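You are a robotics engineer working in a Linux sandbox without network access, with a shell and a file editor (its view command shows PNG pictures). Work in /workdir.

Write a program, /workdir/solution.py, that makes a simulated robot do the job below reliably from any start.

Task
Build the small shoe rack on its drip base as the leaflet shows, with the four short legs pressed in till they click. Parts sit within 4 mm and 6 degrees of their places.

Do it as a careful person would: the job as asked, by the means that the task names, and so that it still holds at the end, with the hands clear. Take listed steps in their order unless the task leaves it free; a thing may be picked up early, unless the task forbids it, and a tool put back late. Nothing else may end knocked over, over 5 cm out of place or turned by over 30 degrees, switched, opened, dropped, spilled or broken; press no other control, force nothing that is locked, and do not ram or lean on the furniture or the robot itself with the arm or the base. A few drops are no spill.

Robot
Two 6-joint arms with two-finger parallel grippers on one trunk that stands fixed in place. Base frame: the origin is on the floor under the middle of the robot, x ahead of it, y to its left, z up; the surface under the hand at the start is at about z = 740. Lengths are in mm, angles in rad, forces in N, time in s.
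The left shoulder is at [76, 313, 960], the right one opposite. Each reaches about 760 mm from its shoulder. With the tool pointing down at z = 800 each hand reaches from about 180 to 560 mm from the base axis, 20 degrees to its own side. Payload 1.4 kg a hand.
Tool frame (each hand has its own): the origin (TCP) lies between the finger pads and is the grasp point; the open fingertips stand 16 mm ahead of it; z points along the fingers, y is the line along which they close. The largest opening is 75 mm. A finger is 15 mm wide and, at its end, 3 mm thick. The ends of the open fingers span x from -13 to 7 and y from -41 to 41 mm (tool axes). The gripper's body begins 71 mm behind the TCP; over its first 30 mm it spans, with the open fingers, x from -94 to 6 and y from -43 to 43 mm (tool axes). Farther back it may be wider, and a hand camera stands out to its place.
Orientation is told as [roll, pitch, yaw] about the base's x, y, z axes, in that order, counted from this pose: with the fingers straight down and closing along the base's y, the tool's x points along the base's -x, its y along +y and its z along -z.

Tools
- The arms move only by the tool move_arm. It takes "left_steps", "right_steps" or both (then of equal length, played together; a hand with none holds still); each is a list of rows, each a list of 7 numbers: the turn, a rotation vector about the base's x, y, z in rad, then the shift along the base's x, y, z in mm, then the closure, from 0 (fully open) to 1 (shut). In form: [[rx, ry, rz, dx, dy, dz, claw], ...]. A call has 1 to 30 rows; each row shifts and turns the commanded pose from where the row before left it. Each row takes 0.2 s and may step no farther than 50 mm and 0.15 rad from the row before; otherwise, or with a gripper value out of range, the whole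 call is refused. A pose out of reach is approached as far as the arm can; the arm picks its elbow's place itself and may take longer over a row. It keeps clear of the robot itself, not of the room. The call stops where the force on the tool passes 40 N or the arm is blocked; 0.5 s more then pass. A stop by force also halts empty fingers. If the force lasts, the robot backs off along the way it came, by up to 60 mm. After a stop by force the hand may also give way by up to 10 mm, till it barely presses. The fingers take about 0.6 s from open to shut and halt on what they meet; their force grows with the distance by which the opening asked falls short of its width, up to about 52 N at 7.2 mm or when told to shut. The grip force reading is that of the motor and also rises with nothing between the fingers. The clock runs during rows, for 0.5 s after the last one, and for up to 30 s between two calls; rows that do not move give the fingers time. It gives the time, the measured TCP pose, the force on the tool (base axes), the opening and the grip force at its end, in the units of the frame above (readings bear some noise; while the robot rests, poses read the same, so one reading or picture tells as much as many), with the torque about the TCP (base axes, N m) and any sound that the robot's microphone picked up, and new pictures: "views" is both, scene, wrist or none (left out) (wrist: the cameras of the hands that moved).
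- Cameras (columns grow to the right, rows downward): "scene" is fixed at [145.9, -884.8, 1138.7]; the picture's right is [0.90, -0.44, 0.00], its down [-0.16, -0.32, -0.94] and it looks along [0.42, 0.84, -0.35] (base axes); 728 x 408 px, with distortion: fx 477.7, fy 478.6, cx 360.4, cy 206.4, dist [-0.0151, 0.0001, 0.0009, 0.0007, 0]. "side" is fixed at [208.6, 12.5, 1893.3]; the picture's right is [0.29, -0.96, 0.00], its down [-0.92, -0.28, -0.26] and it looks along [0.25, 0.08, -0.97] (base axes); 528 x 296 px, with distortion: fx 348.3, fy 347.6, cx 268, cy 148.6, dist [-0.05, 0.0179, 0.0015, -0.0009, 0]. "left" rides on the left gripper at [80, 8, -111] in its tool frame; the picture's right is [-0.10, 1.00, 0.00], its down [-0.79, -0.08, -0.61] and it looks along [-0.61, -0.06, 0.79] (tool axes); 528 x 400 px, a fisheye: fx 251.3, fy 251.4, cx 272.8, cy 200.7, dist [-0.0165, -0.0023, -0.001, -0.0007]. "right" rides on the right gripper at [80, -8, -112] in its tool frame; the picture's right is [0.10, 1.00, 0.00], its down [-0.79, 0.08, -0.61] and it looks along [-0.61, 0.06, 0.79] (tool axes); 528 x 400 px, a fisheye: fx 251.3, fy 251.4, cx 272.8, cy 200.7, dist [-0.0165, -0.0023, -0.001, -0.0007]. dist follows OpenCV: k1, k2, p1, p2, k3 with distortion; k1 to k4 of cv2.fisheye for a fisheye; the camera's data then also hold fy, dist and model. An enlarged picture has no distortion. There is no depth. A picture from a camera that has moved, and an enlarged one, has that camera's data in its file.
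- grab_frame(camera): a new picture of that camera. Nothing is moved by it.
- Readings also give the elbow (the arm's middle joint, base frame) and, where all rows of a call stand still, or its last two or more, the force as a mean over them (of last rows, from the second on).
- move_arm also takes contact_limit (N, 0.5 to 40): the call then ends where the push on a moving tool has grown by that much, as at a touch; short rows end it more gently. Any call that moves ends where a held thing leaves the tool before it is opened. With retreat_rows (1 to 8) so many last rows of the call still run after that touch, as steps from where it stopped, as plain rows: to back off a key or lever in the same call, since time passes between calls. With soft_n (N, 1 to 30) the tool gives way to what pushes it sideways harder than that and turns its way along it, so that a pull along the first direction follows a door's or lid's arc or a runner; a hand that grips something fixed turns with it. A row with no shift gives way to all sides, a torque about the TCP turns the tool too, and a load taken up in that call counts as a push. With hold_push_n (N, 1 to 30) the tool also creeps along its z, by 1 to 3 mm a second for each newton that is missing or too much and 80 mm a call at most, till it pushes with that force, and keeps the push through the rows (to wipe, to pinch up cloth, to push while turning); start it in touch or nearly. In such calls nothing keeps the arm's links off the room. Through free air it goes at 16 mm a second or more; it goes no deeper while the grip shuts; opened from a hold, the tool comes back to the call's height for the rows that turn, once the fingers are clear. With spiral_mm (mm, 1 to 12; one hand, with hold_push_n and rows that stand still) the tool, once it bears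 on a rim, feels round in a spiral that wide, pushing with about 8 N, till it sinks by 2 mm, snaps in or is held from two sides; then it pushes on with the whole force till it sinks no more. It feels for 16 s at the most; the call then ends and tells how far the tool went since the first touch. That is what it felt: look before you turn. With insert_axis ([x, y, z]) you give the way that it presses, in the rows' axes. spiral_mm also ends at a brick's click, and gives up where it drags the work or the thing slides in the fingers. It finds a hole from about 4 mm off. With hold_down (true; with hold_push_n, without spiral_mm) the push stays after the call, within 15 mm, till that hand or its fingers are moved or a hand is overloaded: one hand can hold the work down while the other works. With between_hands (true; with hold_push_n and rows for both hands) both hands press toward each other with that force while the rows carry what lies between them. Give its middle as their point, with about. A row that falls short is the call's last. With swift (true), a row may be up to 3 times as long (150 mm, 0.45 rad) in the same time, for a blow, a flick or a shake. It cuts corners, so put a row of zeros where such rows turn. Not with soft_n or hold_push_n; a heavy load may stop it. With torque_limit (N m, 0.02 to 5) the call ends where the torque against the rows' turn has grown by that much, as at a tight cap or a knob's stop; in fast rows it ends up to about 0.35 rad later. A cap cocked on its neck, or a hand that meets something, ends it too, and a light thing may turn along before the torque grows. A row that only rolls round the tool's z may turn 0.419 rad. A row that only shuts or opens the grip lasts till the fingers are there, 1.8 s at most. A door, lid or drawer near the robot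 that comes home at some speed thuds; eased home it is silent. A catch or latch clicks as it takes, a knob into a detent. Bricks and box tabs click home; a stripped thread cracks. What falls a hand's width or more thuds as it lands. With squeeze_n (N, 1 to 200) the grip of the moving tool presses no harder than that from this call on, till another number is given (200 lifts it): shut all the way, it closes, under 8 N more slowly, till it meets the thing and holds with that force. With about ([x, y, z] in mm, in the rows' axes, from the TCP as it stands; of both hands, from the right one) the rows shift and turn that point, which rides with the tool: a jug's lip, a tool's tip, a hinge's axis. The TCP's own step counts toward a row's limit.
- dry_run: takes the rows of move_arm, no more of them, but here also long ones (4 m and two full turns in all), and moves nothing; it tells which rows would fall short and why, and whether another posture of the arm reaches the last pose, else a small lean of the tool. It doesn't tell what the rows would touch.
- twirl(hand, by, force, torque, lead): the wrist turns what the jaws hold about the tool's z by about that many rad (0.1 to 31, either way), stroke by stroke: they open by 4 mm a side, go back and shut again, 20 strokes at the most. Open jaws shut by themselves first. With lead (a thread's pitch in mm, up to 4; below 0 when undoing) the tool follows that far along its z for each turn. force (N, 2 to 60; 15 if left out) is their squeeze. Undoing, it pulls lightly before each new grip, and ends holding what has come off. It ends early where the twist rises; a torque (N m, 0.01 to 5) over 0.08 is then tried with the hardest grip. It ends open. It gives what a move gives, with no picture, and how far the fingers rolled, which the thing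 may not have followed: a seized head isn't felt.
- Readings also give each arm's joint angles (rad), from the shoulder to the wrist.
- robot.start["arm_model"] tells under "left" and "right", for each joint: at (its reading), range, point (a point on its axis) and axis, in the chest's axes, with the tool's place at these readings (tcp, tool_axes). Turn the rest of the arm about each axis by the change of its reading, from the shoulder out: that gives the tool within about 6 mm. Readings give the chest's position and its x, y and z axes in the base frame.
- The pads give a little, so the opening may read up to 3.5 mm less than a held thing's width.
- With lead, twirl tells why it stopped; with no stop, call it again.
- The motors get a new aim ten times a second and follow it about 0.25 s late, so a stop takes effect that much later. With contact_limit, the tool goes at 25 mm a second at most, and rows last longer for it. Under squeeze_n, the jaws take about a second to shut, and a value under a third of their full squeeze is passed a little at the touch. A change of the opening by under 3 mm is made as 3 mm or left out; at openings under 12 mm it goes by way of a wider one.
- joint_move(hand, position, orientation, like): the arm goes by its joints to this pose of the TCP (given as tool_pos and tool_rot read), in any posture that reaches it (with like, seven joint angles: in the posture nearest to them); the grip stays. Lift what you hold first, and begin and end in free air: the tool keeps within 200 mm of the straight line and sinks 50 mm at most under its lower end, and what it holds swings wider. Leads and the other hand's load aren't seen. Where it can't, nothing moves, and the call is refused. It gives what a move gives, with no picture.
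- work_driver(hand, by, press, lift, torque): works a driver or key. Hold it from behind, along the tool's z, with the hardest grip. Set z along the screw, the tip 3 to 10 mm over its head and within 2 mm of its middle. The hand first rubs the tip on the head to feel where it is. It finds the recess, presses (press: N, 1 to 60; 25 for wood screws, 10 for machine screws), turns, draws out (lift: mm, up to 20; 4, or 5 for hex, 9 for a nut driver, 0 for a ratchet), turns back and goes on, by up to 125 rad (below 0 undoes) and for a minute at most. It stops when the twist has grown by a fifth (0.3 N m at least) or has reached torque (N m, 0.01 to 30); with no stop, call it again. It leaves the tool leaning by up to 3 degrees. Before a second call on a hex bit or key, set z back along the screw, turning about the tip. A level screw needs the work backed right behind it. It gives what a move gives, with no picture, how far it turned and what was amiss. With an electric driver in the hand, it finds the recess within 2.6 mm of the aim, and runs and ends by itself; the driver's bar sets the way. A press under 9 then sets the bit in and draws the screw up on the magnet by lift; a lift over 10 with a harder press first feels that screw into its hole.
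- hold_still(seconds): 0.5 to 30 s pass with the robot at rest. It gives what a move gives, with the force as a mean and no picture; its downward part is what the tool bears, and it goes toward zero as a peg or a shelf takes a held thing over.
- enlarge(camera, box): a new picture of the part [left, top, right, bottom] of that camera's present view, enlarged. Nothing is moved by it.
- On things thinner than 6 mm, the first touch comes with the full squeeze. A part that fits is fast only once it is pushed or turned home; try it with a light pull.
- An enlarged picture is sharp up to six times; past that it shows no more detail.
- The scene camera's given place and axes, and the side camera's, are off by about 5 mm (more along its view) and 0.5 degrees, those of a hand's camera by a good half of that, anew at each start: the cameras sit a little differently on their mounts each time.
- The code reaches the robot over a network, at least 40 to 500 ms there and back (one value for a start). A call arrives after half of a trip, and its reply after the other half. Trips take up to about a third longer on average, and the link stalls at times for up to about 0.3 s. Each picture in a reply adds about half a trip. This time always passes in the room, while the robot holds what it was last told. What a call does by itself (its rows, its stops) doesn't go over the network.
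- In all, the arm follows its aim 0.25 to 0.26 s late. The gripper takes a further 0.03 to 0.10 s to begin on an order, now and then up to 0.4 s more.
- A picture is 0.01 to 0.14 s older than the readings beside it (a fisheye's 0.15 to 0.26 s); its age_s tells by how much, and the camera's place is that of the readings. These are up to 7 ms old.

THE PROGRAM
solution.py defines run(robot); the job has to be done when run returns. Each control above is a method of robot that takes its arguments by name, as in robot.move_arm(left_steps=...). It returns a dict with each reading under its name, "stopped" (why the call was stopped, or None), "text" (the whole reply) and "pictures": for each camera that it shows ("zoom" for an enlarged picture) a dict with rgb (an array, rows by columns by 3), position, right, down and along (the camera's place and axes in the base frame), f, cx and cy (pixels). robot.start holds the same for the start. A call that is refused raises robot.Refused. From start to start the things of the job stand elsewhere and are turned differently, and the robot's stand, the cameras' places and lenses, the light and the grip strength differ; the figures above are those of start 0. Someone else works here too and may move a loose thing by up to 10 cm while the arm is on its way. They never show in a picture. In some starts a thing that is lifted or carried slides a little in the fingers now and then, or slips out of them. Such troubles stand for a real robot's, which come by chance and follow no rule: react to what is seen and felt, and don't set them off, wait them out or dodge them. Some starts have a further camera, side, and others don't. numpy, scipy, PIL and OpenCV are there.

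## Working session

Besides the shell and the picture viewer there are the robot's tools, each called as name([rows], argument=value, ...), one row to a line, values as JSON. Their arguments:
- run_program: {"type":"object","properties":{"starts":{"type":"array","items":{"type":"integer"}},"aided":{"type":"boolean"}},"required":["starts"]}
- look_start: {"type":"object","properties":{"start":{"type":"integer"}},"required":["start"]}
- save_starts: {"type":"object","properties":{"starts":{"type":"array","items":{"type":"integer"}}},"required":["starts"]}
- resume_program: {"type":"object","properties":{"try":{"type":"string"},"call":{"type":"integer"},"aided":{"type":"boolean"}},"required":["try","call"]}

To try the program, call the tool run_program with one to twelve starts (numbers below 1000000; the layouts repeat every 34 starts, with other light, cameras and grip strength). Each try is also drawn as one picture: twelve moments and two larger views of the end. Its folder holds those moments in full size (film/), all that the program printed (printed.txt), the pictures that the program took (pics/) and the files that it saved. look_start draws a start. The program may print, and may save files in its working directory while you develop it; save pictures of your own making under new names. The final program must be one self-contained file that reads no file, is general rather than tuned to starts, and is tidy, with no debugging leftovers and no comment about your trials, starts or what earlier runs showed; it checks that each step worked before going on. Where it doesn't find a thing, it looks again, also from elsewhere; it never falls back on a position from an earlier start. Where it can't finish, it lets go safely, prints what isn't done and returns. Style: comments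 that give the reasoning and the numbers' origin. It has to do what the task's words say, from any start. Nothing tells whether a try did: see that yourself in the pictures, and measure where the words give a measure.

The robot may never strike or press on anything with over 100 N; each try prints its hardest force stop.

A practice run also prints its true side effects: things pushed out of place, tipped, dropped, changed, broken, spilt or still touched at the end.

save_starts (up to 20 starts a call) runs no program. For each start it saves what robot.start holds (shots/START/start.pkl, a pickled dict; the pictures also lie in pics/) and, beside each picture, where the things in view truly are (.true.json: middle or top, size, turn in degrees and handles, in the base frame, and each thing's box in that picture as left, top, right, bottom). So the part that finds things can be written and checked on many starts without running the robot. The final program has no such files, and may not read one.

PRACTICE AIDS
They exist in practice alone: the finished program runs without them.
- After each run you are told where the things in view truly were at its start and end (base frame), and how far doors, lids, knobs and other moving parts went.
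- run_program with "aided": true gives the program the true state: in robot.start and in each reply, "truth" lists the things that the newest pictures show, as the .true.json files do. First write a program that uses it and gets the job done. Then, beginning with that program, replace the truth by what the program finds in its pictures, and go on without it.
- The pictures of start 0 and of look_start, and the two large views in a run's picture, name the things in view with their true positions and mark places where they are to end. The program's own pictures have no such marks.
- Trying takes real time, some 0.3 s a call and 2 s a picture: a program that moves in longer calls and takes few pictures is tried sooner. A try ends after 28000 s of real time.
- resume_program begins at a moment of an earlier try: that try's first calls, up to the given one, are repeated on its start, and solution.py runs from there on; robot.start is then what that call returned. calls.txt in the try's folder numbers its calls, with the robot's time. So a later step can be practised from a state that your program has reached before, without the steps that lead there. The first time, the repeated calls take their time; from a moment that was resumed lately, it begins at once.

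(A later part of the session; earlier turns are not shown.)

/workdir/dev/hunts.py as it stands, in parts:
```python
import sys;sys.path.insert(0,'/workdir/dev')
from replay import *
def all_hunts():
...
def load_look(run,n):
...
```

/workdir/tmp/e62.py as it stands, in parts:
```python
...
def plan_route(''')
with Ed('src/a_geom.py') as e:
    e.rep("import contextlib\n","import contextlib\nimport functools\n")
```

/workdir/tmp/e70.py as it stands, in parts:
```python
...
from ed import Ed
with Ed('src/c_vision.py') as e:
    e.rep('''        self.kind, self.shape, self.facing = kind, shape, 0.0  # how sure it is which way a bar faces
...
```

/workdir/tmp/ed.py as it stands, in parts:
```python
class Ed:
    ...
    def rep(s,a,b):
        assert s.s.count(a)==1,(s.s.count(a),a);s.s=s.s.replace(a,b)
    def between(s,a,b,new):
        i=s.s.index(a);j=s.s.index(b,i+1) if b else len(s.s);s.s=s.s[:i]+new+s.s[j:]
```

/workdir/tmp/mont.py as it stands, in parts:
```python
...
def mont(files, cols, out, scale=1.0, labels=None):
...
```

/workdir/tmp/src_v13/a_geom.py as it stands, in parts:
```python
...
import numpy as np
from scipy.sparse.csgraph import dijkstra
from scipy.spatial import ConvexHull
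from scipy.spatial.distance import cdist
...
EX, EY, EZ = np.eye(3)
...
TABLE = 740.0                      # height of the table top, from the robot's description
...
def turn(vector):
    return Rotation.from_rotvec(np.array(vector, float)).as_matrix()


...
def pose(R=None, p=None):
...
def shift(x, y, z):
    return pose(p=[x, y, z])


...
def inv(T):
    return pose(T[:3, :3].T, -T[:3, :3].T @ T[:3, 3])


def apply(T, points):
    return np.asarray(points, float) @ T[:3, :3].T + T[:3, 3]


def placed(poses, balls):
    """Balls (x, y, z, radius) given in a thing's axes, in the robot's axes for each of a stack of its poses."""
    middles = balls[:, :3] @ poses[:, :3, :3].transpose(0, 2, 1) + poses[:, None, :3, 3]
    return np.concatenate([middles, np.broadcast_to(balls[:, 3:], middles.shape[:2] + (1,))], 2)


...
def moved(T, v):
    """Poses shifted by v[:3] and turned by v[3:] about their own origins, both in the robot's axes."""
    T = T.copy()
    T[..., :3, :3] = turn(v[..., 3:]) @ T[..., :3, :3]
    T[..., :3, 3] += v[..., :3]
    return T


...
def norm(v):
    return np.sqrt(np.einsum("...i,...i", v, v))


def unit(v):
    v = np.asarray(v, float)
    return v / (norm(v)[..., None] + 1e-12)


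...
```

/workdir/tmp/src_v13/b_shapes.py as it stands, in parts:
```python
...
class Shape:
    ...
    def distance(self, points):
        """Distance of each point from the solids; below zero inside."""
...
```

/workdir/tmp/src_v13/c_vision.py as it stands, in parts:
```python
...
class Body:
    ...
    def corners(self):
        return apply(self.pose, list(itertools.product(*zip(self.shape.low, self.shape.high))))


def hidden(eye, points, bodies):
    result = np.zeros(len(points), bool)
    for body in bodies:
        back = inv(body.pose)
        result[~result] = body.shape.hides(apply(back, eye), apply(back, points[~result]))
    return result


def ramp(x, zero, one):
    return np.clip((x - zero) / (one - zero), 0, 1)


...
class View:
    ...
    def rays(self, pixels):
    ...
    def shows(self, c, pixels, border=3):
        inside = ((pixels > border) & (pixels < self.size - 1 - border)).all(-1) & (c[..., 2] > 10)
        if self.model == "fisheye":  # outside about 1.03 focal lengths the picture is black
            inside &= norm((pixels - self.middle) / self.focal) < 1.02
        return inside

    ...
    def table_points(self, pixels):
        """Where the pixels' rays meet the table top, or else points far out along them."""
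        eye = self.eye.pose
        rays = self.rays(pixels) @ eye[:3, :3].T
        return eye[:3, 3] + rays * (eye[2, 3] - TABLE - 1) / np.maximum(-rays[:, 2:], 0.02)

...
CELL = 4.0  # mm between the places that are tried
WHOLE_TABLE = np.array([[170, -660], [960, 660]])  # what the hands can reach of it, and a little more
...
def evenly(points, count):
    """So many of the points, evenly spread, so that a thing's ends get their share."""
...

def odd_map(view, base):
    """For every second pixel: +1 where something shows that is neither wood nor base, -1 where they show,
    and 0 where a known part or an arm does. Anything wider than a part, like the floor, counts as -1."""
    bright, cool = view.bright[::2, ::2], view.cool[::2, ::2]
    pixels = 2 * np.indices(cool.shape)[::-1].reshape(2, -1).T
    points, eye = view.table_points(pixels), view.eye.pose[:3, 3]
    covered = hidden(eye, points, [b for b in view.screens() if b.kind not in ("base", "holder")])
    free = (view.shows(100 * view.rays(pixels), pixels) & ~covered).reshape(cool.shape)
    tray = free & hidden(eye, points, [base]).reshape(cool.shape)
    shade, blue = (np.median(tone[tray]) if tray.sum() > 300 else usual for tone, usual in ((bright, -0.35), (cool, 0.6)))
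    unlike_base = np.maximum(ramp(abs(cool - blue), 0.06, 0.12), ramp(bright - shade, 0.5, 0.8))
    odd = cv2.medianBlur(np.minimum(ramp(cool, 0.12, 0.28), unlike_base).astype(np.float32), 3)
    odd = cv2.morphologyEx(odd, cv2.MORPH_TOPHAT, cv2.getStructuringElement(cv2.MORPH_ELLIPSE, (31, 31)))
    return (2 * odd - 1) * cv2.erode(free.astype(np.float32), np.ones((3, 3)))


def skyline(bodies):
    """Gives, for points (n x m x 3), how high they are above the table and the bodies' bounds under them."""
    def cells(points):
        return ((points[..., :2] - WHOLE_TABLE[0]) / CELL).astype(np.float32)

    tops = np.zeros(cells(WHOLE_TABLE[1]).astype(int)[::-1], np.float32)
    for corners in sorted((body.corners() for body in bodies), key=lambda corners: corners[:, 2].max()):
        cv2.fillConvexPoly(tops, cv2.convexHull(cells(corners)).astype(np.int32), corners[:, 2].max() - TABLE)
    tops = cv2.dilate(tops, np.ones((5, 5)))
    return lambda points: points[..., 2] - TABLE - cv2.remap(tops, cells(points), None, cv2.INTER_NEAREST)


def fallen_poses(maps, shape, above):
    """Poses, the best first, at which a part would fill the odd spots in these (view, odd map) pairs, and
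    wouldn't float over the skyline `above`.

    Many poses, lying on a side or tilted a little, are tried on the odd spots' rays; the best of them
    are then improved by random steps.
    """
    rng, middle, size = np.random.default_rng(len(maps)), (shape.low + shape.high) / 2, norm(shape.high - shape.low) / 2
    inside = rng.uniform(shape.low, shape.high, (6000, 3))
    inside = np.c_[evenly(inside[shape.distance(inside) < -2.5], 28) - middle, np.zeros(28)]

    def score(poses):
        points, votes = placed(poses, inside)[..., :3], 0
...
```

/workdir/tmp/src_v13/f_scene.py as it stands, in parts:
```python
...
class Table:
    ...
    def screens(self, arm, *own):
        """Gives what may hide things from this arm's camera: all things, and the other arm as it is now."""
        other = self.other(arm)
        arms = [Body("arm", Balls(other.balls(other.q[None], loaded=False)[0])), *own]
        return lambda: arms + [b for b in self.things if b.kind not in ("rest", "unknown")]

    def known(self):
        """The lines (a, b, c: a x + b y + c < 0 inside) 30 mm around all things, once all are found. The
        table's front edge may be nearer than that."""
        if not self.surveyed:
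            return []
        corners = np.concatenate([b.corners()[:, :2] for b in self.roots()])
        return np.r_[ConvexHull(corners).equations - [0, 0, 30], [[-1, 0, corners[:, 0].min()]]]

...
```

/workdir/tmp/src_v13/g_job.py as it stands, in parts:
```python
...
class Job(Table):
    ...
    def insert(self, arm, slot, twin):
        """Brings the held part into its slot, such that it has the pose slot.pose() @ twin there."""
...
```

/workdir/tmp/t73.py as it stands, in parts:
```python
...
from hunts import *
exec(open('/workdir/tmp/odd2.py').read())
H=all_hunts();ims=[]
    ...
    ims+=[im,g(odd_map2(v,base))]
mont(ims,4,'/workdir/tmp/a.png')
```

```bash
cd /workdir && cat src/g_job.py | head -420
```

```text
# ------------------------------------------------------------------------------------------------
# The job.
# ------------------------------------------------------------------------------------------------
BASE_SEAT, BAR_DEPTH = 8.0, 20.0
RISE = {"leg": LEG - BAR_DEPTH, "post": POST - BAR_DEPTH, "bar": POCKET_FLOOR}  # to the seat of the next part
HANDOVER, DETOUR = 3.0, 15.0  # costs, beside those of postures and gaps: of a handover, and of a further change of grip
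IN_PADS = spread(2, 0.3, 2, 0.4, 2, 0.4), spread(5, 0.3, 5, 0.4, 2, 0.4)  # a held part can shift and turn only along the pads
NUDGED = spread(2, 2, 0, 0, 0, 1)         # a thing on the table that is about to be picked from
DEPTH = {"leg": BOSS_TOP - BASE_SEAT, "post": BAR_DEPTH, "handle": BAR_DEPTH, "bar": BAR_DEPTH, "rod": 12.0}
TIPS = {"leg": [[0, 0, 0]], "post": [[0, 0, 0]], "rod": [[0, -SOCKET_X, 0], [0, SOCKET_X, 0]],
        "bar": [[0, -SOCKET_Y, 0], [0, SOCKET_Y, 0]], "handle": [[0, -SOCKET_Y, 0], [0, SOCKET_Y, 0]]}
PLAY = {"leg": spread(0.2, 0.2, 0.5, 0.7, 0.7, 0), "post": spread(0.6, 0.6, 0.5, 1.5, 1.5, 0),
        "bar": spread(1.5, 1.5, 0.7, 0.7, 1.5, 0.7), "rod": spread(1, 2, 0.7, 0.3, 0, 0.3),
        "handle": spread(1.5, 1.5, 0.7, 0.7, 2, 0.7)}
# A rod has only 2 mm of play at each end. So it comes down with one end low and 5 mm short of its wall,
# slides up to that wall, and only then is its other end lowered.
SLANT = pose(rot_x(-3 * DEG))
WAY_IN = {kind: [shift(0, 0, depth + 8), shift(0, 0, depth - 9)] for kind, depth in DEPTH.items()}
WAY_IN["rod"] = [shift(0, -5, 28) @ SLANT, shift(0, -5, 11.5) @ SLANT, shift(0, 2.5, 11.5) @ SLANT, shift(0, 2, 4)]


class Slot:
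    """A place in the rack. It follows the parts that carry it, as they were last seen."""

    def __init__(self, kind, base, x, y, under=()):
        self.kind, self.base, self.x, self.y, self.under, self.part = kind, base, x, y, under, None
        self.z = under[0].z + RISE[under[0].kind] + ROD_R * (kind == "rod") if under else TABLE + BASE_SEAT

    @property
    def carriers(self):
        return [slot.part for slot in self.under]

    def pose(self):
        base, under = self.base.pose, [slot.part.pose if slot.part else slot.pose() for slot in self.under]
        if self.kind == "leg":
            return base @ shift(self.x, self.y, BASE_SEAT)
        if self.kind in ("post", "handle"):
            y = self.y * np.sign(under[0][:3, 1] @ base[:3, 1])
            return pose(rot_z(yaw_of(under[0])), [*apply(under[0], [0, y, RISE["bar"]])[:2], self.z])
        if self.kind == "bar":  # its pockets face the middle
            ends = np.array([apply(T, [0, 0, RISE[self.under[0].kind] + BAR_DEPTH]) for T in under])
            along = -np.sign(self.x) * base[:3, 1]
        else:
            ends = np.array([apply(T, [0, self.y * np.sign(T[:3, 1] @ base[:3, 1]), POCKET_FLOOR + ROD_R]) for T in under])
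            along = base[:3, 0]
        along = (ends[1] - ends[0]) * np.sign((ends[1] - ends[0]) @ along)
        return pose(rot_z(np.arctan2(-along[0], along[1])), [*ends.mean(0)[:2], self.z])


def rack_slots(base):
    """All places, as the leaflet's steps 2 to 8."""
    ends, sides = (-SOCKET_X, SOCKET_X), (-SOCKET_Y, SOCKET_Y)
    pegs = [Slot("leg", base, x, y) for x in ends for y in sides]
    steps = [pegs]
    for tier in range(2):
        bars = [Slot("bar", base, x, 0, [peg for peg in pegs if peg.x == x]) for x in ends]
        rods = [Slot("rod", base, 0, y, bars) for y in (-POCKET_PITCH, 0, POCKET_PITCH)]
        pegs = [Slot("post", base, bar.x, y, [bar]) for bar in bars for y in sides]
        steps += [bars, rods, [Slot("handle", base, bar.x, 0, [bar]) for bar in bars] if tier else pegs]
    return steps


class Job(Table):
    def __init__(self, robot):
        super().__init__(robot)
        self.steps = []                            # the slots
        self.tried, self.past = [], [np.zeros(3)]  # the parts and the lookouts that were tried for the present one
        self.base_stays = False

    def stand_off(self, arm, T, opening=None):
        """The nearest pose above or behind T that is well clear of all things, with a free line to T.
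        The less the arm is known there, the more room it keeps."""
        other, results = self.other(arm), []
        room = min(10 + 2.5 * norm(arm.calibration.doubt(arm.calibration.joints(T))[:3]), FAR)
        for direction in (EZ, -T[:3, 2], unit(EZ - T[:3, 2]), unit(-T[:3, 2] * [1, 1, 0] + 0.2 * EZ)):
            line = np.array([shift(*(d * direction)) @ T for d in range(0, 121, 8)])
            q = arm.calibration.joints(line)
            gaps = clearance(arm.balls(q, opening, loaded=False), self.obstacles(), other.balls(other.q[None])[0])
            cost = posture_cost(q)
            for k in range(3, len(line)):
                results.append((cost[k] - min(gaps[1:k].min(), 6) - min(gaps[k], room) / 2 + 0.1 * k, len(results), line[k]))
        return min(results)[2]

    # -- picking ---------------------------------------------------------------------------------
    def approach(self, arm, part, twin, grip, opening):
        """Brings the hand to the pose part.pose @ twin @ grip, with a look from just before it."""
        kind, other, root = part.kind, self.other(arm), part.chain()[-1]

        def goal():
            return part.pose @ twin @ grip

        def gate():
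            return goal() @ shift(0, 0, -45) if other.held is part else self.stand_off(arm, goal(), opening)

        self.go(arm, gate(), opening)
        for _ in range(3):  # a look that corrects much has started far off, and is checked by another
            before = inv(arm.pose) @ goal()
            if other.held is part:
                shares = self.look([arm], [other.hand])
            else:
                root.sigma = np.maximum(root.sigma, NUDGED * (root is not self.base))
                shares = self.look([arm], list(dict.fromkeys([root, part])), lambda: [part.corners()] * (kind == "bar"))
            if shares.get(part, 0) < GONE - 0.05:
                raise Missing(part)
            change, T = norm((inv(arm.pose) @ goal() - before)[:3, 3]), gate()
            arm.line(T, step=6)
            arm.settle(T, within=1.5, tries=2)
            if change < 7:
                break
        fingers = arm.balls(arm.calibration.joints(goal()[None]))
        if other.held is part and clearance(fingers, [], other.balls(other.q[None], loaded=False)[0])[0] < 1:
            raise Trouble(f"the {kind} has shifted, and leaves no room for the second hand")
        arm.enter(goal())
        arm.settle(goal(), within=1.2, tries=2)

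    def close_on(self, arm, part, twin, grip):
        kind, opening = part.kind, WIDTH[part.kind] + 2 * MARGIN
        self.approach(arm, part, twin, grip, opening)
        if kind != "base" and part.shape.distance(grip[None, :3, 3])[0] > 5:  # the fingertips go down to the table
            arm.line(part.pose @ twin @ grip @ shift(0, 0, 6), step=2, learn=0)
        arm.set_opening(0)
        if abs(arm.width - WIDTH[kind] + 1.5) > 3.5:
            arm.set_opening(opening)
            raise Trouble(f"the fingers missed the {kind}")

    def grasp(self, arm, part, twin, grip):
        self.close_on(arm, part, twin, grip)
        slip = untwist(inv(arm.pose) @ part.pose @ twin @ grip) * [1, 0, 1, 0, 1, 0]
        arm.grip.put(arm.hand, twist(slip), IN_PADS[part.kind == "rod"])
        part.put(arm.grip, inv(grip), np.zeros(6))
        arm.held, self.other(arm).held = part, None

    def let_go(self, arm, parent, place, sigma):
        """Opens the fingers on a part that is supported at `place`, and takes the hand away."""
        part = arm.held
        arm.relax()
        arm.held = None
        part.put(parent, place if parent is None else inv(parent.pose) @ place, sigma)
        self.withdraw(arm, part)

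    def withdraw(self, arm, part):
        arm.set_opening(WIDTH[part.kind] + 2 * MARGIN)
        arm.line(self.stand_off(arm, arm.pose), step=6)

    def pick(self, arm, part, k):
        """Lifts a part by its grip number k, unless the hand has it already."""
        if arm.held is not part:
            grip = GRIPS[part.kind][0][k]
            twin = inv(part.pose) @ reach_table(arm, part.kind, part.pose, grip[None], self.obstacles(), True)[1][0]
            self.tried.append(part)
            self.park(self.other(arm))
            self.grasp(arm, part, twin, grip)
            arm.line(raised(arm.pose, LIFT[part.kind]), step=5)
            self.tried.pop()

    def hand_over(self, giver, meeting, twin, grip):
        part, taker, opening = giver.held, self.other(giver), WIDTH[giver.held.kind] + 2 * MARGIN
        gate = meeting @ giver.grip.rel @ part.rel @ twin @ grip @ shift(0, 0, -45)
        self.park(taker)
        if self.route(taker, gate, opening, meeting) is None:  # it couldn't get around the giver, so it goes first
            if self.route(taker, gate, opening) is None:
                self.park(giver)
            self.go(taker, gate, opening)
        self.go(giver, meeting)
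        self.grasp(taker, part, twin, grip)
        giver.set_opening(opening)
        giver.line(giver.pose @ shift(0, 0, -45))
        self.park(giver)

    # -- placing ---------------------------------------------------------------------------------
    def watch(self, arm, points, past):
        """A camera can't tell distance well, so the other arm comes to look at the points from across
        this one's line of sight. Returns the arms that look."""
        watcher, eye = self.other(arm), arm.eye.pose
        blind, urgent = unit((points - eye[:3, 3]) * [1, 1, 0]), 1.5 - 0.5 * in_sight(apply(inv(eye), points), 0.9)

        def worth(eyes):
            rays = points - eyes[:, None]
            across, steep = abs(np.cross(unit(rays * [1, 1, 0]), blind)[..., 2]), -unit(rays)[..., 2]
            return (urgent * (0.2 + across) * np.clip(steep / 0.35, 0, 1) * np.clip((0.95 - steep) / 0.25, 0.3, 1)
                    / np.maximum(norm(rays), 200) * np.clip(cdist(eyes, past).min(1, keepdims=True) / 80, 0.1, 1))

        for _ in range(3):
            total, T = self.lookout(watcher, points, worth, 0.7)
            past.append((T @ watcher.eye.rel)[:3, 3])
            if total > 0 and self.route(watcher, T, 0) is not None:
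                self.go(watcher, T, opening=0)
                return [arm, watcher]
        return [arm]

    def insert(self, arm, slot, twin):
        """Brings the held part into its slot, such that it has the pose slot.pose() @ twin there."""
        part, kind, past = arm.held, slot.kind, [np.zeros(3)]
        tips, way_in = np.array(TIPS[kind], float), WAY_IN[kind]

        def tool(place):
            return slot.pose() @ place @ twin @ inv(arm.grip.rel @ part.rel)

        def offsets():
            return apply(inv(slot.pose()) @ part.pose @ inv(twin), tips) - tips

        def ends():
            return [apply(slot.pose(), tip + [[0, 0, DEPTH[kind] - 12], [0, 0, DEPTH[kind] + 22]]) for tip in tips]

        self.go(arm, tool(raised(way_in[0], 6)))
        for _ in range(2):
            arm.shake(tool(raised(way_in[0], 6)))
            lookers = self.watch(arm, apply(slot.pose(), tips + [0, 0, DEPTH[kind] + 5]), past)
            for _ in range(3):  # a look that corrects much has started far off, and is checked by another
                before = offsets()
                self.check_hold(arm, self.look(lookers, slot.carriers, ends), slot)
                change = norm((offsets() - before)[:, :2]).max()
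                self.note_look(kind, before, offsets())
                arm.line(tool(way_in[0]), step=4)
                arm.settle(tool(way_in[0]), apply(arm.grip.rel @ part.rel @ inv(twin), tips))
                if change < 3:
                    break
            arm.clicked = False
            for place in way_in[1:]:
                arm.line(tool(place), step=2, learn=0)
            if offsets()[:, 2].max() < DEPTH[kind] - 4:
                arm.line(tool(shift(0, 0, -2)), step=3, learn=0)
            for push in (3,) if kind == "rod" else (3, 5, 7):  # wriggling lets the chamfers lead the hand
                height = offsets()[:, 2].mean()
                arm.shake(tool(shift(0, 0, max(height - 3, 0))), (0, 0, -push), learn=0, size=0.7 if kind == "rod" else 1)
                if offsets()[:, 2].mean() < 1 and height < 3.5:
                    break
            if kind == "leg" and offsets()[0, 2] < 10 and not arm.clicked:
                if arm.pose[2, 3] - slot.z - offsets()[0, 2] < DEPTH[kind] + 17:  # the fingers would press on the boss
                    self.let_go(arm, self.base, slot.pose(), PLAY[kind])
                    raise Trouble("the leg has to be taken nearer to its top")
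                self.press(arm)
            elif kind != "leg" and offsets()[:, 2].mean() > 2:
                self.look(lookers, slot.carriers, ends)
            self.note_look('in', offsets(), offsets())
            if arm.clicked if kind == "leg" else offsets()[:, 2].max() < 7:
                break
            arm.relax()
            arm.line(raised(arm.pose, way_in[0][2, 3] + 6 - offsets()[:, 2].mean()), step=4)
        else:
            raise Trouble(f"the {kind} doesn't go in")
        slot.part = part
        self.let_go(arm, self.base, slot.pose(), PLAY[kind])
        if kind != "leg":
            self.verify(slot, lookers, ends)

    def press(self, arm):
        """Pushes a leg home. It clicks at 7 to 15 N. The arm counts as blocked from about 25 N on, and at full
        reach from 14; wriggling then frees what the joints' friction has taken of the push."""
        start = arm.pose
        try:
            for push in (10, 14, 18, 21, 24):
                if not arm.clicked:
                    arm.line(raised(start, arm.pose[2, 3] - start[2, 3]), force=(0, 0, -push), learn=0, rest=3)
        except Stopped:
            for push in (8, 11):
                if not arm.clicked:
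                    with contextlib.suppress(Stopped):
                        arm.shake(arm.pose, (0, 0, -push), learn=0)

    def check_hold(self, arm, shares, slot):
        if shares.get(arm.held, 1) < GONE - 0.1:
            raise Trouble(f"the {slot.kind} doesn't show in the fingers")
        for body in slot.carriers or [self.base]:
            if shares.get(body, 1) < GONE - 0.1:
                raise Missing(body)

    def verify(self, slot, arms, close):
        """Looks whether the part sits in its slot. If it doesn't, it is taken as loose again."""
        part, tips = slot.part, np.array(TIPS[slot.kind], float)
        part.sigma = PLAY[slot.kind] + spread(0, 0, 2, 0.7 * (len(tips) > 1), 0, 0)
        try:
            share = self.look(arms, slot.carriers + [part], close).get(part, 1)
        except Reversed:
            share = 0
        off = apply(inv(slot.pose()) @ part.pose, tips) - tips
        part.sigma = PLAY[slot.kind]
        self.note_look('PLACED ' + slot.kind + f' {share:.2f}', off, off)
        if share < GONE - 0.05 or off[:, 2].max() > 3.5:
            slot.part, part.home = None, part.rel
            raise Trouble(f"the {slot.kind} doesn't sit in its place")
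        part.facing = [0]

    def note_look(self, *a):
        pass

    # -- choosing --------------------------------------------------------------------------------
    def pick_costs(self, parts):
        """For each arm and part, what each grip costs. A part in a hand is the only choice, as it is held.
        A pick that went wrong makes that part dearer."""
        costs = {}
        for arm in self.arms:
            if arm.held:
                same = np.arange(len(GRIPS[arm.held.kind][0])) == arm.name_grip()
                return {(arm, arm.held): np.where(same, 0, np.inf)}
        for arm, part in itertools.product(self.arms, parts):
            cost = reach_table(arm, part.kind, part.pose, GRIPS[part.kind][0], self.obstacles(), True)[0]
            costs[arm, part] = cost + 1.5 * self.tried.count(part)
        return costs

    def handovers(self, here, there):
        """Plans in which one hand picks a part and the other takes it over."""
        firsts, plans = {}, []
        picks = [(c + more, arm, k, part) for (arm, part), cost in here.items()
                 for k, (c, more) in enumerate(zip(cost, GRIPS[part.kind][1] + crowding(part.kind))) if c < np.inf]
        for _, arm, k, part in sorted(picks, key=lambda pick: pick[0]):
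            firsts.setdefault((arm, k), part)
        for (arm, k), part in list(firsts.items())[:8]:
            liking, taker = GRIPS[part.kind][1], self.other(arm)
            wanted = np.minimum(there[taker], 2 * liking + DETOUR)
            cost, *handover = plan_handover(arm, taker, part.kind, arm.grips(part.kind)[k], wanted, self.obstacles())
            plans.append((here[arm, part][k] + liking[k] + HANDOVER + cost, arm, part, k, handover))
        return plans

    def astray(self):
        """Parts that have fallen or sit badly. They are in the way of any other, and are taken first."""
        used = [slot.part for step in self.steps for slot in step]
        return [b for b in self.things if b.parent is self.base and b not in used]

    def fill(self, slot):
        """Brings a part into the slot in the easiest way, or else takes one step toward that."""
        kind, (grips, liking) = slot.kind, GRIPS[slot.kind]
        astray = [b for b in self.astray() if b.kind == kind]
        here = self.pick_costs(astray or [b for b in self.things if b.kind == kind and b.parent is not self.base])
        if not here:
            raise DeadEnd(f"no {kind} is left")
        if slot in self.steps[1]:  # bars near the base go first: they are hard to get at once the rack is tall
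            gap = {bar: self.base.shape.distance(apply(inv(self.base.pose), bar.corners())).min() for _, bar in here}
            here = {(arm, bar): cost + 2.5 * ramp(gap[bar], 20, 70) for (arm, bar), cost in here.items()}
        if astray and min(cost.min() for cost in here.values()) > 16 and self.poke(astray[0]):
            return
        there = {arm: reach_table(arm, kind, slot.pose(), arm.grips(kind), self.obstacles(*astray))[0] + liking
                 for arm in self.arms}
        plans = [(cost[k] + there[arm][k], arm, part, k, None) for (arm, part), cost in here.items()
                 for k in [np.argmin(cost + there[arm])]]
        direct = min(plan[0] for plan in plans)
        if kind == "bar" and direct > 9 and self.restage(here, there, direct - 2):
            return
        if direct > (9 if kind == "bar" else 6):
            plans += self.handovers(here, there)
        cost, arm, part, k, handover = min(plans, key=lambda plan: plan[0])
        self.note(kind, cost, arm.side, grips[k], tuple(handover) if handover else None)
        if cost == np.inf:
            if kind == "bar" or not self.restage(here, there):
                raise Trouble(f"no hand can bring a {kind} to its place")
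            return
        self.pick(arm, part, k)
        if handover:
            self.hand_over(arm, *handover)
        else:
            place = reach_table(arm, kind, slot.pose(), arm.grips(kind)[k, None], self.obstacles())[1][0]
            self.insert(arm, slot, inv(slot.pose()) @ place)

    def note(self, *a):
        pass

    # -- making room -----------------------------------------------------------------------------
    def free_spots(self, part, bodies):
        """Places on the table, well clear of the bodies, where a part may be stood."""
        front = front_of(self.obstacles()) + 8
        spots = np.array([raised(on_table(x, y, yaw * DEG), -part.shape.low[2]) for x in np.arange(front, 620, 25)
                          for y in range(-425, 426, 25) for yaw in range(0, 360, 15)])
        spots = spots[placed(spots, part.shape.balls)[:, :, 0].min(1) >= front]
        return spots[side_gap(spots, part.shape.balls[::2], [b for b in bodies if b.parent is None]) > 18]

    def restage(self, here, there=None, limit=np.inf, keep_clear=()):
        """Stands one of the parts in `here` somewhere else on the table, such that taking it from there to a
        place whose grips cost `there` costs less than the limit. Tells whether that could be done."""
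        results = []
        for part in {part for _, part in here}:
            kind, (grips, liking) = part.kind, GRIPS[part.kind]
            bodies = self.obstacles(part) + list(keep_clear)
            spots = self.free_spots(part, bodies)
            before = {arm: cost + liking for (arm, p), cost in here.items() if p is part}
            after = there or {arm: liking for arm in self.arms}

            def rough(costs):
                return np.min([(posture_cost(inverse(spots[:, None] @ grips[best], arm.side)) + cost[best]).min(1)
                               for arm, cost in costs.items() for best in [np.argsort(cost)[:24:2]]], 0)

            total = rough(before) + rough(after)
            for spot in spots[[k for k in np.argsort(total)[:240:12] if total[k] < np.inf]]:
                at = {arm: reach_table(arm, kind, spot, grips, bodies) for arm in self.arms}
                onward = min((at[arm][0] + after[arm]).min() for arm in self.arms)
                results += [(cost[k] + at[arm][0][k] + onward, arm, part, k, spot, at[arm][1][k]) for arm, cost in before.items()
                            for k in [np.argmin(cost + at[arm][0])] if onward < limit]
        cost, arm, part, k, spot, place = min(results, key=lambda r: r[0], default=(np.inf,) * 6)
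        if cost < np.inf:
            self.note("restage " + part.kind, cost, arm.side, GRIPS[part.kind][0][k], spot)
            self.pick(arm, part, k)
            self.stand(arm, spot, inv(spot) @ place)
        return cost < np.inf

    def stand(self, arm, spot, twin):
        part = arm.held

        def tool(height):
            return raised(spot, height) @ twin @ inv(arm.grip.rel @ part.rel)

        self.go(arm, tool(36))
        self.look([arm])
        arm.line(tool(8), step=5)
        arm.settle(tool(8), within=2)
        arm.line(tool(-3), step=2.5, learn=0)
        now = part.pose @ inv(twin)
        self.let_go(arm, None, pose(rot_z(yaw_of(now)), [*now[:2, 3], spot[2, 3]]), NUDGED)
        self.look([arm], [part])

    def plan_poke(self, part):
        """The cost, arm, first tool pose and push for shoving a lying part along itself to where it can be taken."""
        bodies, ends, plans = self.obstacles(part), apply(part.pose, part.shape.tubes[0, :6].reshape(2, 3)), []
        turns = [aim(yaw * DEG, lean * DEG, roll * DEG)
                 for yaw in range(0, 360, 30) for lean in (0, 20, 40) for roll in (-20, 0, 20)]
        for (near, far), length in itertools.product((ends, ends[::-1]), (25, 50, 80, 120)):
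            along = unit((far - near) * [1, 1, 0])
            swept = stations(part.pose, shift(*length * along) @ part.pose, 4)
            after = min(reach_table(arm, part.kind, swept[-1], GRIPS[part.kind][0], bodies)[0].min() for arm in self.arms)
            blocked = ramp(clearance(placed(raised(swept, 4), part.shape.balls), bodies).min(), -3, -8)
            push = (14 + length) * along  # the fingertips start 14 mm before the end, and 2 mm off its middle
```

```bash
cd /workdir && cat src/g_job.py | tail -n +421
```

```text
            starts = np.array([pose(R, near - 14 * along + side * np.cross(EZ, along) - 2 * EZ) @ shift(0, 0, -16)
                               for R in turns for side in (-2, 2)])
            path = np.concatenate([shift(*d) @ starts for d in (30 * EZ, 0 * push, push / 2, push)])
            for arm in self.arms:
                q = arm.calibration.joints(path, 3)
                balls = arm.balls(q, 0)
                gaps = np.r_[clearance(balls, bodies), clearance(balls[:len(balls) // 2], [part])].reshape(6, -1).min(0)
                cost = (posture_cost(q) + arm.dislike(q)).reshape(4, -1).mean(0) + gap_cost(gaps)
                plans.append((cost.min() + min(after, 25) + 30 * blocked + length / 30, arm, starts[cost.argmin()], push))
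        return min(plans, key=lambda plan: plan[0])

    def poke(self, part):
        """A leg, post or rod that has rolled against something leaves no room for a finger beside it. The shut
        fingers push it along till one end is free. Tells whether they could."""
        if part.kind in ("bar", "handle") or np.ptp(part.corners()[:, 2]) > 30:
            return False
        cost, arm, start, push = self.plan_poke(part)
        self.note("poke", cost, arm.side, inv(part.pose) @ start, shift(*push) @ start)
        if cost < np.inf:
            grip = inv(part.pose) @ start
            self.park(self.other(arm))
            self.approach(arm, part, np.eye(4), grip, 0)
            # Aimed 3 mm low, so that the joints' friction can't take the tips over the end.
            arm.line(shift(*push - 3 * EZ) @ part.pose @ grip, step=3, learn=0)
            arm.relax()
            arm.line(raised(shift(*-8 * unit(push)) @ arm.pose, 40), step=5)
            self.forget(part)
            self.find_lost(self.open_slots())
        return cost < np.inf

    def within_reach(self, T, limit):
        """Whether each slot could be reached at a cost under the limit, were the base at T."""
        base = Body("base", SHAPES["base"], rel=T)
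        slots = sorted(sum(rack_slots(base), []), key=lambda s: (s.kind != "bar", -s.pose()[0, 3]))
        return all(any((reach_table(arm, s.kind, s.pose(), GRIPS[s.kind][0], bodies)[0] + GRIPS[s.kind][1]).min() < limit
                       for arm in self.arms) for bodies in (None, [base]) for s in slots)

    def plan_drag(self, path, bodies):
        """The cost, arm and grip for sliding the base through these poses."""
        (grips, liking), plans = GRIPS["base"], [(np.inf, None, None)]
        for arm in self.arms:
            q = np.array([arm.calibration.joints(T @ grips, 2) for T in path])
            cost = posture_cost(q).mean(0) + liking + arm.dislike(q[0])
            for k in np.argsort(cost)[:20]:
                balls = arm.balls(q[:, k], WIDTH["base"] + 2 * MARGIN)
                gap = min(clearance(balls, bodies).min() - 4, clearance(balls[:1], [self.base])[0])
                plans.append((cost[k] + gap_cost(gap), arm, grips[k]))
        return min(plans, key=lambda p: p[0])

    def drag(self, arm, grip, path):
        """Slides the base along the path by a boss. The round boss turns a little between the pads, so the
        hand looks after each stretch, and goes on only while it has room for the rest."""
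        base = self.base
        self.park(self.other(arm))
        self.close_on(arm, base, np.eye(4), grip)
        try:
            for T in [*path[1:], path[-1], path[-1]]:  # the base lags, and catches up at the end
                grip = inv(base.pose) @ arm.pose
                q = arm.calibration.joints(T[None] @ grip)
                if posture_cost(q)[0] > 10 or clearance(arm.balls(q), self.obstacles(base))[0] < 3:
                    break
                arm.line(T @ grip, step=4)
                now = arm.pose @ inv(grip)
                base.put(None, on_table(*now[:2, 3], yaw_of(now)), NEW)
                arm.view = self.picture(arm)
                locate([arm.view], [base], [base])
                if self.fit([arm], [arm], [arm.view], []).get(base, 0) < GONE:
                    raise Missing(base)
                self.note_look('drag', way(T, base.pose)[None] * [1, 1, 1, 57, 57, 57], 0 * T[:1, :1])
        finally:
            arm.relax()
            self.withdraw(arm, base)

    def bring_near(self):
        """Slides the empty base, as little as will do, to where all its slots are within easy reach.
        A bar that is in the way is stood aside instead; the next call then goes on."""
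        base, shares = self.base, np.linspace(0, 1, 9)
        moves = np.array([[x, y, 0, 0, 0, yaw * DEG] for x in range(-200, 1, 20) for y in range(-100, 101, 25)
                          for yaw in range(-90, 91, 10)])
        paths = moved(np.tile(base.pose, (len(moves) * 9, 1, 1)), (moves[:, None] * shares[:, None]).reshape(-1, 6))
        rim, blocked = base.shape.edges[::7, :4] * [1, 1, 1, 0], {}
        for body in self.obstacles(base):
            if body.parent is None:  # the fingers need 18 mm between the base and a bar
                gaps = side_gap(paths, rim, [body]).reshape(-1, 9)
                blocked[body] = (gaps < np.minimum(gaps[:, :1] - 2 + 20 * shares, 18)).any(1)
        effort = norm(moves[:, :2]) + 180 * abs(moves[:, 5]) + sum(
            np.where(rows, 150 if body.kind == "bar" else np.inf, 0) for body, rows in blocked.items())
        for k in np.argsort(effort)[:np.isfinite(effort).sum()]:
            path, bars = paths[9 * k:9 * k + 9], [body for body, rows in blocked.items() if rows[k]]
            if not self.within_reach(path[-1], 0.7):
                continue
            cost, arm, grip = self.plan_drag(path, self.obstacles(base, *bars))
            if cost < 5 and not bars:
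                self.note("drag", cost, arm.side, grip, path[-1])
                self.drag(arm, grip, path)
                return True
            room = [Body("", base.shape, rel=T) for T in path] + [Body("", SHAPES["rack"], rel=path[-1])]
            if cost < 5 and self.restage(self.pick_costs(bars), keep_clear=room):
                return True
        return False

    # -- the whole -------------------------------------------------------------------------------
    def is_stuck(self, arm):
        """Whether the held part is still in or on another thing."""
        return arm.held and clearance(placed(arm.held.pose[None], arm.held.shape.balls), self.obstacles())[0] < -2

    def back_off(self):
        """Takes away any push, and brings both hands into free air."""
        for arm in self.arms:
            arm.relax()
            if clearance(arm.balls(arm.q[None]), self.obstacles())[0] < 6:
                arm.line(raised(arm.pose, 30) if arm.held else self.stand_off(arm, arm.pose), step=5)
            if self.is_stuck(arm):
                raise Trouble(f"the {arm.held.kind} doesn't come free")

    def recover(self, trouble):
        """A thing that didn't show is looked at from elsewhere, and is sought if it doesn't show from there."""
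        if isinstance(trouble, Dropped):
            self.forget(trouble.body)
        else:
            for arm in self.arms:
                arm.shunned += [arm.goal] * (arm.goal is not None)
        self.back_off()
        if isinstance(trouble, Missing) and trouble.body in self.obstacles():
            body = trouble.body
            views = self.overview(body.corners(), np.ones(8), self.past)
            for thing in [body.chain()[-1]] + [body] * (body.parent is not self.base or body in self.astray()):
                hit, total = tally(views, outlined(self.family(thing)))
                if hit < (GONE + 0.05) * total or (thing is body and total < 6 and len(self.past) > 2):
                    self.forget(thing)
                    break
        for part in self.astray():
            if self.tried.count(part) % 3 == 2:  # it may have been a false find
                self.doubted.append(part.pose)
                self.tried.append(part)
                self.forget(part)
        self.find_lost(self.open_slots())

    def open_slots(self):
        """The empty slots that a part could have dropped into."""
        return [slot for slot in self.empty_slots() if all(slot.carriers)]

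    def empty_slots(self):
        """In the leaflet's order; within a step, the far ones first, so that none is reached for over another."""
        return [slot for step in self.steps for slot in sorted(step, key=lambda s: -s.pose()[0, 3]) if slot.part is None]

    def next_step(self):
        slot, loose = self.empty_slots()[0], [arm.held for arm in self.arms if arm.held] or self.astray()
        if loose and loose[0].kind != slot.kind:  # it was only being moved out of the way
            if not self.restage(self.pick_costs(loose[:1])):
                self.change_grip(loose[0])
        elif self.base_stays or self.within_reach(self.base.pose, 2.5) or not self.bring_near():
            self.base_stays = True
            self.fill(slot)

    def change_grip(self, part):
        """Passes a part from hand to hand, so that it is held as it can be stood on the table."""
        plans = self.handovers(self.pick_costs([part]), {arm: GRIPS[part.kind][1] for arm in self.arms})
        cost, arm, part, k, handover = min(plans, key=lambda plan: plan[0], default=(np.inf,) * 5)
        if cost == np.inf:
            raise Trouble("a part lies where no hand can take it")
        self.pick(arm, part, k)
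        self.hand_over(arm, *handover)

    def build(self):
        """Goes on till all slots are filled. After a step that went wrong it recovers and tries anew."""
        self.steps, trouble = self.steps or rack_slots(self.base), None
        while self.empty_slots():
            left, self.tried, self.doubted, self.past = len(self.empty_slots()), [], [], [np.zeros(3)]
            for arm in self.arms:
                arm.shunned = []
            for _ in range(20):
                try:
                    if trouble:
                        self.recover(trouble)
                    trouble = self.arms[0].goal = self.arms[1].goal = None
                    self.next_step()
                except DeadEnd:
                    raise
                except Trouble as new:
                    print(f"Trying anew: {new}.")
                    trouble = new
                if len(self.empty_slots()) < left:
                    break
            else:
                raise DeadEnd(str(trouble or "the next part can't be brought to its place"))

    def inspect(self):
        """Looks over the whole rack from three sides. Returns the slots whose parts don't show in their places."""
        slots, past = sum(self.steps, []), [np.zeros(3)]
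        points = np.concatenate([slot.part.corners() for slot in slots])
        views = [view for _ in range(3) for view in self.overview(points, np.ones(len(points)), past)]
        found = agreement(samples(views, [slot.part for slot in slots]))
        self.note_inspect(found)
        return [slot for slot in slots for hit, total in [found[slot.part]]
                if total > 12 and hit < GONE * total and not self.shows(slot.part)]

    def shows(self, part):
        """Whether a part fits two close looks from different places."""
        past = [np.zeros(3)]
        views = [view for _ in range(2) for view in self.overview(part.corners(), np.ones(8), past, True)]
        locate(views, [part], [part], tries=2)
        hit, total = tally(views, [part])
        self.note_find(part, 'shows', hit, total, 0)
        return hit >= (GONE - 0.05) * total

    def note_inspect(self, *a):
        pass

    def lower(self, arm):
        """Lowers the held part straight down till it or the hand meets something."""
        poses = np.array([raised(arm.pose, -drop) for drop in range(0, 500, 2)])
        q = arm.calibration.joints(poses)
        free = (clearance(arm.balls(q), self.obstacles()) > 0) & (joint_room(q).min(1) > 0)
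        arm.line(poses[free.argmin()], step=4, learn=0)

    def finish(self):
        """Sets down what the hands still hold, best on a free spot, and takes them out of the way."""
        for arm in self.arms:
            for attempt in range(5):
                try:
                    if self.is_stuck(arm):  # what it is stuck on carries it
                        self.let_go(arm, None, arm.held.pose, np.zeros(6))
                    self.back_off()
                    if arm.held and not (attempt < 3 and self.restage(self.pick_costs([]))):
                        self.lower(arm)
                        self.let_go(arm, None, arm.held.pose, np.zeros(6))
                    self.park(arm)
                    break
                except Trouble as trouble:
                    print(f"While leaving: {trouble}.")
                    arm.shunned += [arm.goal] * (arm.goal is not None)

    def work(self):
        self.build()
        wrong = self.inspect()
        if wrong and all(slot in self.steps[-1] + self.steps[-2] for slot in wrong):  # nothing rests on these
            for slot in wrong:
                self.forget(slot.part)
                slot.part = None
            self.find_lost(self.open_slots())
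            self.build()
            wrong = self.inspect()
        if wrong:
            print(f"These parts don't seem to sit right: {', '.join(slot.kind for slot in wrong)}.")


def run(robot):
    job = Job(robot)
    try:
        job.survey()
        job.work()
    except Trouble as trouble:
        left = [slot.kind for slot in job.empty_slots()] if job.steps else ["all parts"]
        print(f"The work has stopped: {trouble}. Still to be placed: {', '.join(left) or 'nothing'}.")
    job.finish()
```

```bash
cd /workdir && cat > tmp/e1.py <<'EOF'
import sys;sys.path.insert(0,'/workdir/tmp')
from ed import Ed
with Ed('src/a_geom.py') as e:
    e.rep("from scipy.sparse.csgraph import dijkstra\n","from scipy.ndimage import map_coordinates\nfrom scipy.sparse.csgraph import dijkstra\n")
with Ed('src/c_vision.py') as e:
    e.between("def odd_map(view, base):",None,'''def odd_map(view, base):
    """For every second pixel: +1 where something shows instead of the wood or the base, -0.5 where they seem to
    show (steel mirrors them), and 0 where a known part or an arm does. What is wider than any part, like the
    floor, isn't odd."""
    bright, cool = view.bright[::2, ::2], view.cool[::2, ::2]
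    pixels = 2 * np.indices(cool.shape)[::-1].reshape(2, -1).T
    points, eye = view.table_points(pixels), view.eye.pose[:3, 3]
    covered = hidden(eye, points, [b for b in view.screens() if b.kind not in ("base", "holder")])
    lit, on_base = view.shows(100 * view.rays(pixels), pixels), hidden(eye, points, [base])
    near = (np.c_[points[:, :2], np.ones(len(points))] @ view.known().T).max(1) < 200
    tray, wood = (cv2.erode((part & lit & near & ~covered).reshape(cool.shape).astype(np.float32), np.ones((3, 3)))
                  for part in (on_base, ~on_base))
    shade, blue = (np.median(tone[tray > 0]) if tray.sum() > 100 else usual
                   for tone, usual in ((bright, -0.35), (cool, 0.6)))
    unlike_base = np.maximum(ramp(abs(cool - blue), 0.06, 0.12), ramp(bright - shade, 0.25, 0.45))
    unlike_wood = np.maximum(ramp(cool, 0.12, 0.28), ~lit.reshape(cool.shape)).astype(np.float32)
    unlike_wood = cv2.morphologyEx(unlike_wood, cv2.MORPH_TOPHAT, cv2.getStructuringElement(cv2.MORPH_ELLIPSE, (31, 31)))
    odd = tray * (1.5 * unlike_base - 0.5) + wood * (1.5 * unlike_wood - 0.5)
    return cv2.GaussianBlur(odd.astype(np.float32), (0, 0), 0.6)


def votes(maps, points):
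    """How odd the points (n x m x 3) look: a mean over the (view, odd map) pairs."""
    return sum(cv2.remap(odd, view.pixels(apply(inv(view.eye.pose), points)).astype(np.float32) / 2, None, cv2.INTER_LINEAR)
               for view, odd in maps) / len(maps)


class Ground:
    """The table and the things on it, as a grid of distances up to 40 mm."""
    LOW, HIGH = np.r_[WHOLE_TABLE[0], TABLE - 20], np.r_[WHOLE_TABLE[1], TABLE + 340]

    def __init__(self, bodies):
        axes = [np.arange(low, high, CELL) for low, high in zip(self.LOW, self.HIGH)]
        self.grid = np.tile(np.minimum(axes[2] - TABLE, 40).astype(np.float32), (len(axes[0]), len(axes[1]), 1))
        for body in bodies:
            box = tuple(slice(*np.searchsorted(axis, [ends.min() - 40, ends.max() + 40]))
                        for axis, ends in zip(axes, body.corners().T))
            points = np.stack(np.meshgrid(*(axis[part] for axis, part in zip(axes, box)), indexing="ij"), -1)
            gaps = body.shape.distance(apply(inv(body.pose), points.reshape(-1, 3)))
            self.grid[box] = np.minimum(self.grid[box], gaps.reshape(points.shape[:3]))

    def gaps(self, points):
        return map_coordinates(self.grid, np.moveaxis((points - self.LOW) / CELL, -1, 0), order=1, mode="nearest")

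    def unrest(self, poses, shape):
        """How far (mm) a part is from resting at each pose: it needs support on every side of its middle, and
        doesn't lie inside anything. 3 mm of each are put down to errors."""
        balls = placed(poses, shape.balls)
        gaps, off = self.gaps(balls[..., :3]) - balls[..., 3], balls - balls.mean(1, keepdims=True)
        floating = np.max([np.where(sign * off[..., k] > -6, gaps, 40).min(1) for k in (0, 1) for sign in (1, -1)], 0)
        return np.maximum(floating - 3, 0) + np.maximum(-gaps.min(1) - 3, 0)


@functools.cache
def innards(shape):
    points = np.random.default_rng(0).uniform(shape.low, shape.high, (6000, 3))
    return np.c_[evenly(points[shape.distance(points) < -2.5], 28), np.zeros(28)]


def odd_spots(maps, ground, rng):
    """Up to 1500 points on the rays of odd pixels, near enough to something to be on a part that rests there."""
    spots = [np.zeros((0, 3))]
    for view, odd in maps:
        floor, eye = view.table_points(2 * np.argwhere(odd > 0.4)[:, ::-1]), view.eye.pose[:3, 3]
        if len(floor):
            floor = rng.choice(floor, 30000)
            points = floor + (eye - floor) * (3 + rng.exponential(rng.choice([12, 80], (30000, 1)))) / (eye[2] - floor[:, 2:])
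            over_table = ((points > ground.LOW) & (points < ground.HIGH)).all(1)
            spots.append(points[over_table & (abs(ground.gaps(points) - 20) < 18) & (norm(points - eye) < 700)])
    spots = np.concatenate(spots)
    if len(spots) < 1500:
        return spots
    worth = np.concatenate([votes(maps, part[None])[0] for part in np.array_split(spots, len(maps))])
    return spots[np.argsort(-worth - 0.6 * rng.random(len(spots)))[:1500]]


def fallen_poses(maps, shape, ground, last):
    """Poses, the best first, at which a part could rest and would fill the odd spots in these (view, odd map)
    pairs. Nearness to its last known place counts a little.

    The part is laid along many pairs of spots, on any of its sides; the best of these poses are then improved
    by random steps.
    """
    rng, middle, size = np.random.default_rng(len(maps)), (shape.low + shape.high) / 2, shape.high - shape.low
    spots, inside = odd_spots(maps, ground, rng), innards(shape) - np.r_[middle, 0]
    if len(spots) < 100:
        return []

    def score(poses, strictness):
        return (votes(maps, placed(poses, inside)[..., :3]).mean(1) - 0.0003 * norm(poses[:, :2, 3] - last[:2])
                - strictness * ground.unrest(poses @ shift(*-middle), shape))

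    pairs = abs(cdist(spots, spots) / size.max() - 0.6) < 0.4
    partners = np.argsort(-(pairs * rng.random(pairs.shape)), 1)[:, :20].ravel()
    spots, n = np.repeat(spots, 20, 0), len(partners)
    along = unit((spots[20 * partners] - spots) * rng.choice([[1, 1, 0], [1, 1, 1]], n) + rng.normal(size=(n, 3)))
    across = unit(np.cross(EZ, along))
    roll = turn(along * (rng.integers(4, size=n) * np.pi / 2 + rng.normal(size=n) * rng.choice([0.02, 0.4], n))[:, None])
    poses = np.tile(np.eye(4), (n, 1, 1))
    poses[:, :3, :3] = roll @ np.roll(np.stack([along, across, np.cross(along, across)], 2), size.argmax(), 2)
    poses[:, :3, 3] = spots - np.einsum("nij,nj->ni", poses[:, :3, :3], rng.choice(inside[:, :3], n))
    poses = poses[np.argsort(-np.concatenate([score(part, 0.01) for part in np.array_split(poses, 6)]))[:300]]
    for step in np.geomspace(12, 1.5, 12):
        steps = rng.normal(size=(len(poses), 20, 6)) * rng.random((len(poses), 20, 6)) * np.repeat([1, 3 / size.max()], 3)
        steps[:, 0] = 0
        tries = moved(np.repeat(poses, 20, 0), step * steps.reshape(-1, 6))
        scores = score(tries, 0.025).reshape(-1, 20)
        poses = tries[20 * np.arange(len(poses)) + scores.argmax(1)]
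    order, results = np.argsort(-scores.max(1))[:(scores.max(1) > 0.05).sum()], []
    while len(order) and len(results) < 4:
        results.append(poses[order[0]] @ shift(*-middle))
        points = placed(poses[order], inside)[..., :3]
        order = order[cdist(points[0], points.reshape(-1, 3)).min(0).reshape(len(order), -1).max(1) > 12]
    return results
''')
EOF
python3 tmp/e1.py && cat > tmp/t74.py <<'EOF'
import sys;sys.path.insert(0,'/workdir/dev')
from hunts import *
H=all_hunts();ims=[]
for a in sys.argv[1:]:
    i,k=map(int,a.split(':'));h=H[i];V,B=load_look(h['run'],h['looks'][k]);v=V[0];base=next(b for b in B if b.kind=='base')
    im=v.lens['rgb'][:,:,::-1].copy();cv2.putText(im,a+h['kind'],(5,20),0,.7,(0,0,255),2)
    g=lambda m:cv2.resize(cv2.cvtColor(((m+1)*127).clip(0,255).astype(np.uint8),cv2.COLOR_GRAY2BGR),(528,400))
    ims+=[im,g(odd_map(v,base))]
mont(ims,4,'/workdir/tmp/a.png')
EOF
export OMP_NUM_THREADS=1 OPENBLAS_NUM_THREADS=1; python3 tmp/t74.py 0:0 3:0 13:0 21:0 40:0 41:0 47:0 48:0
```

```text
(no output)
```

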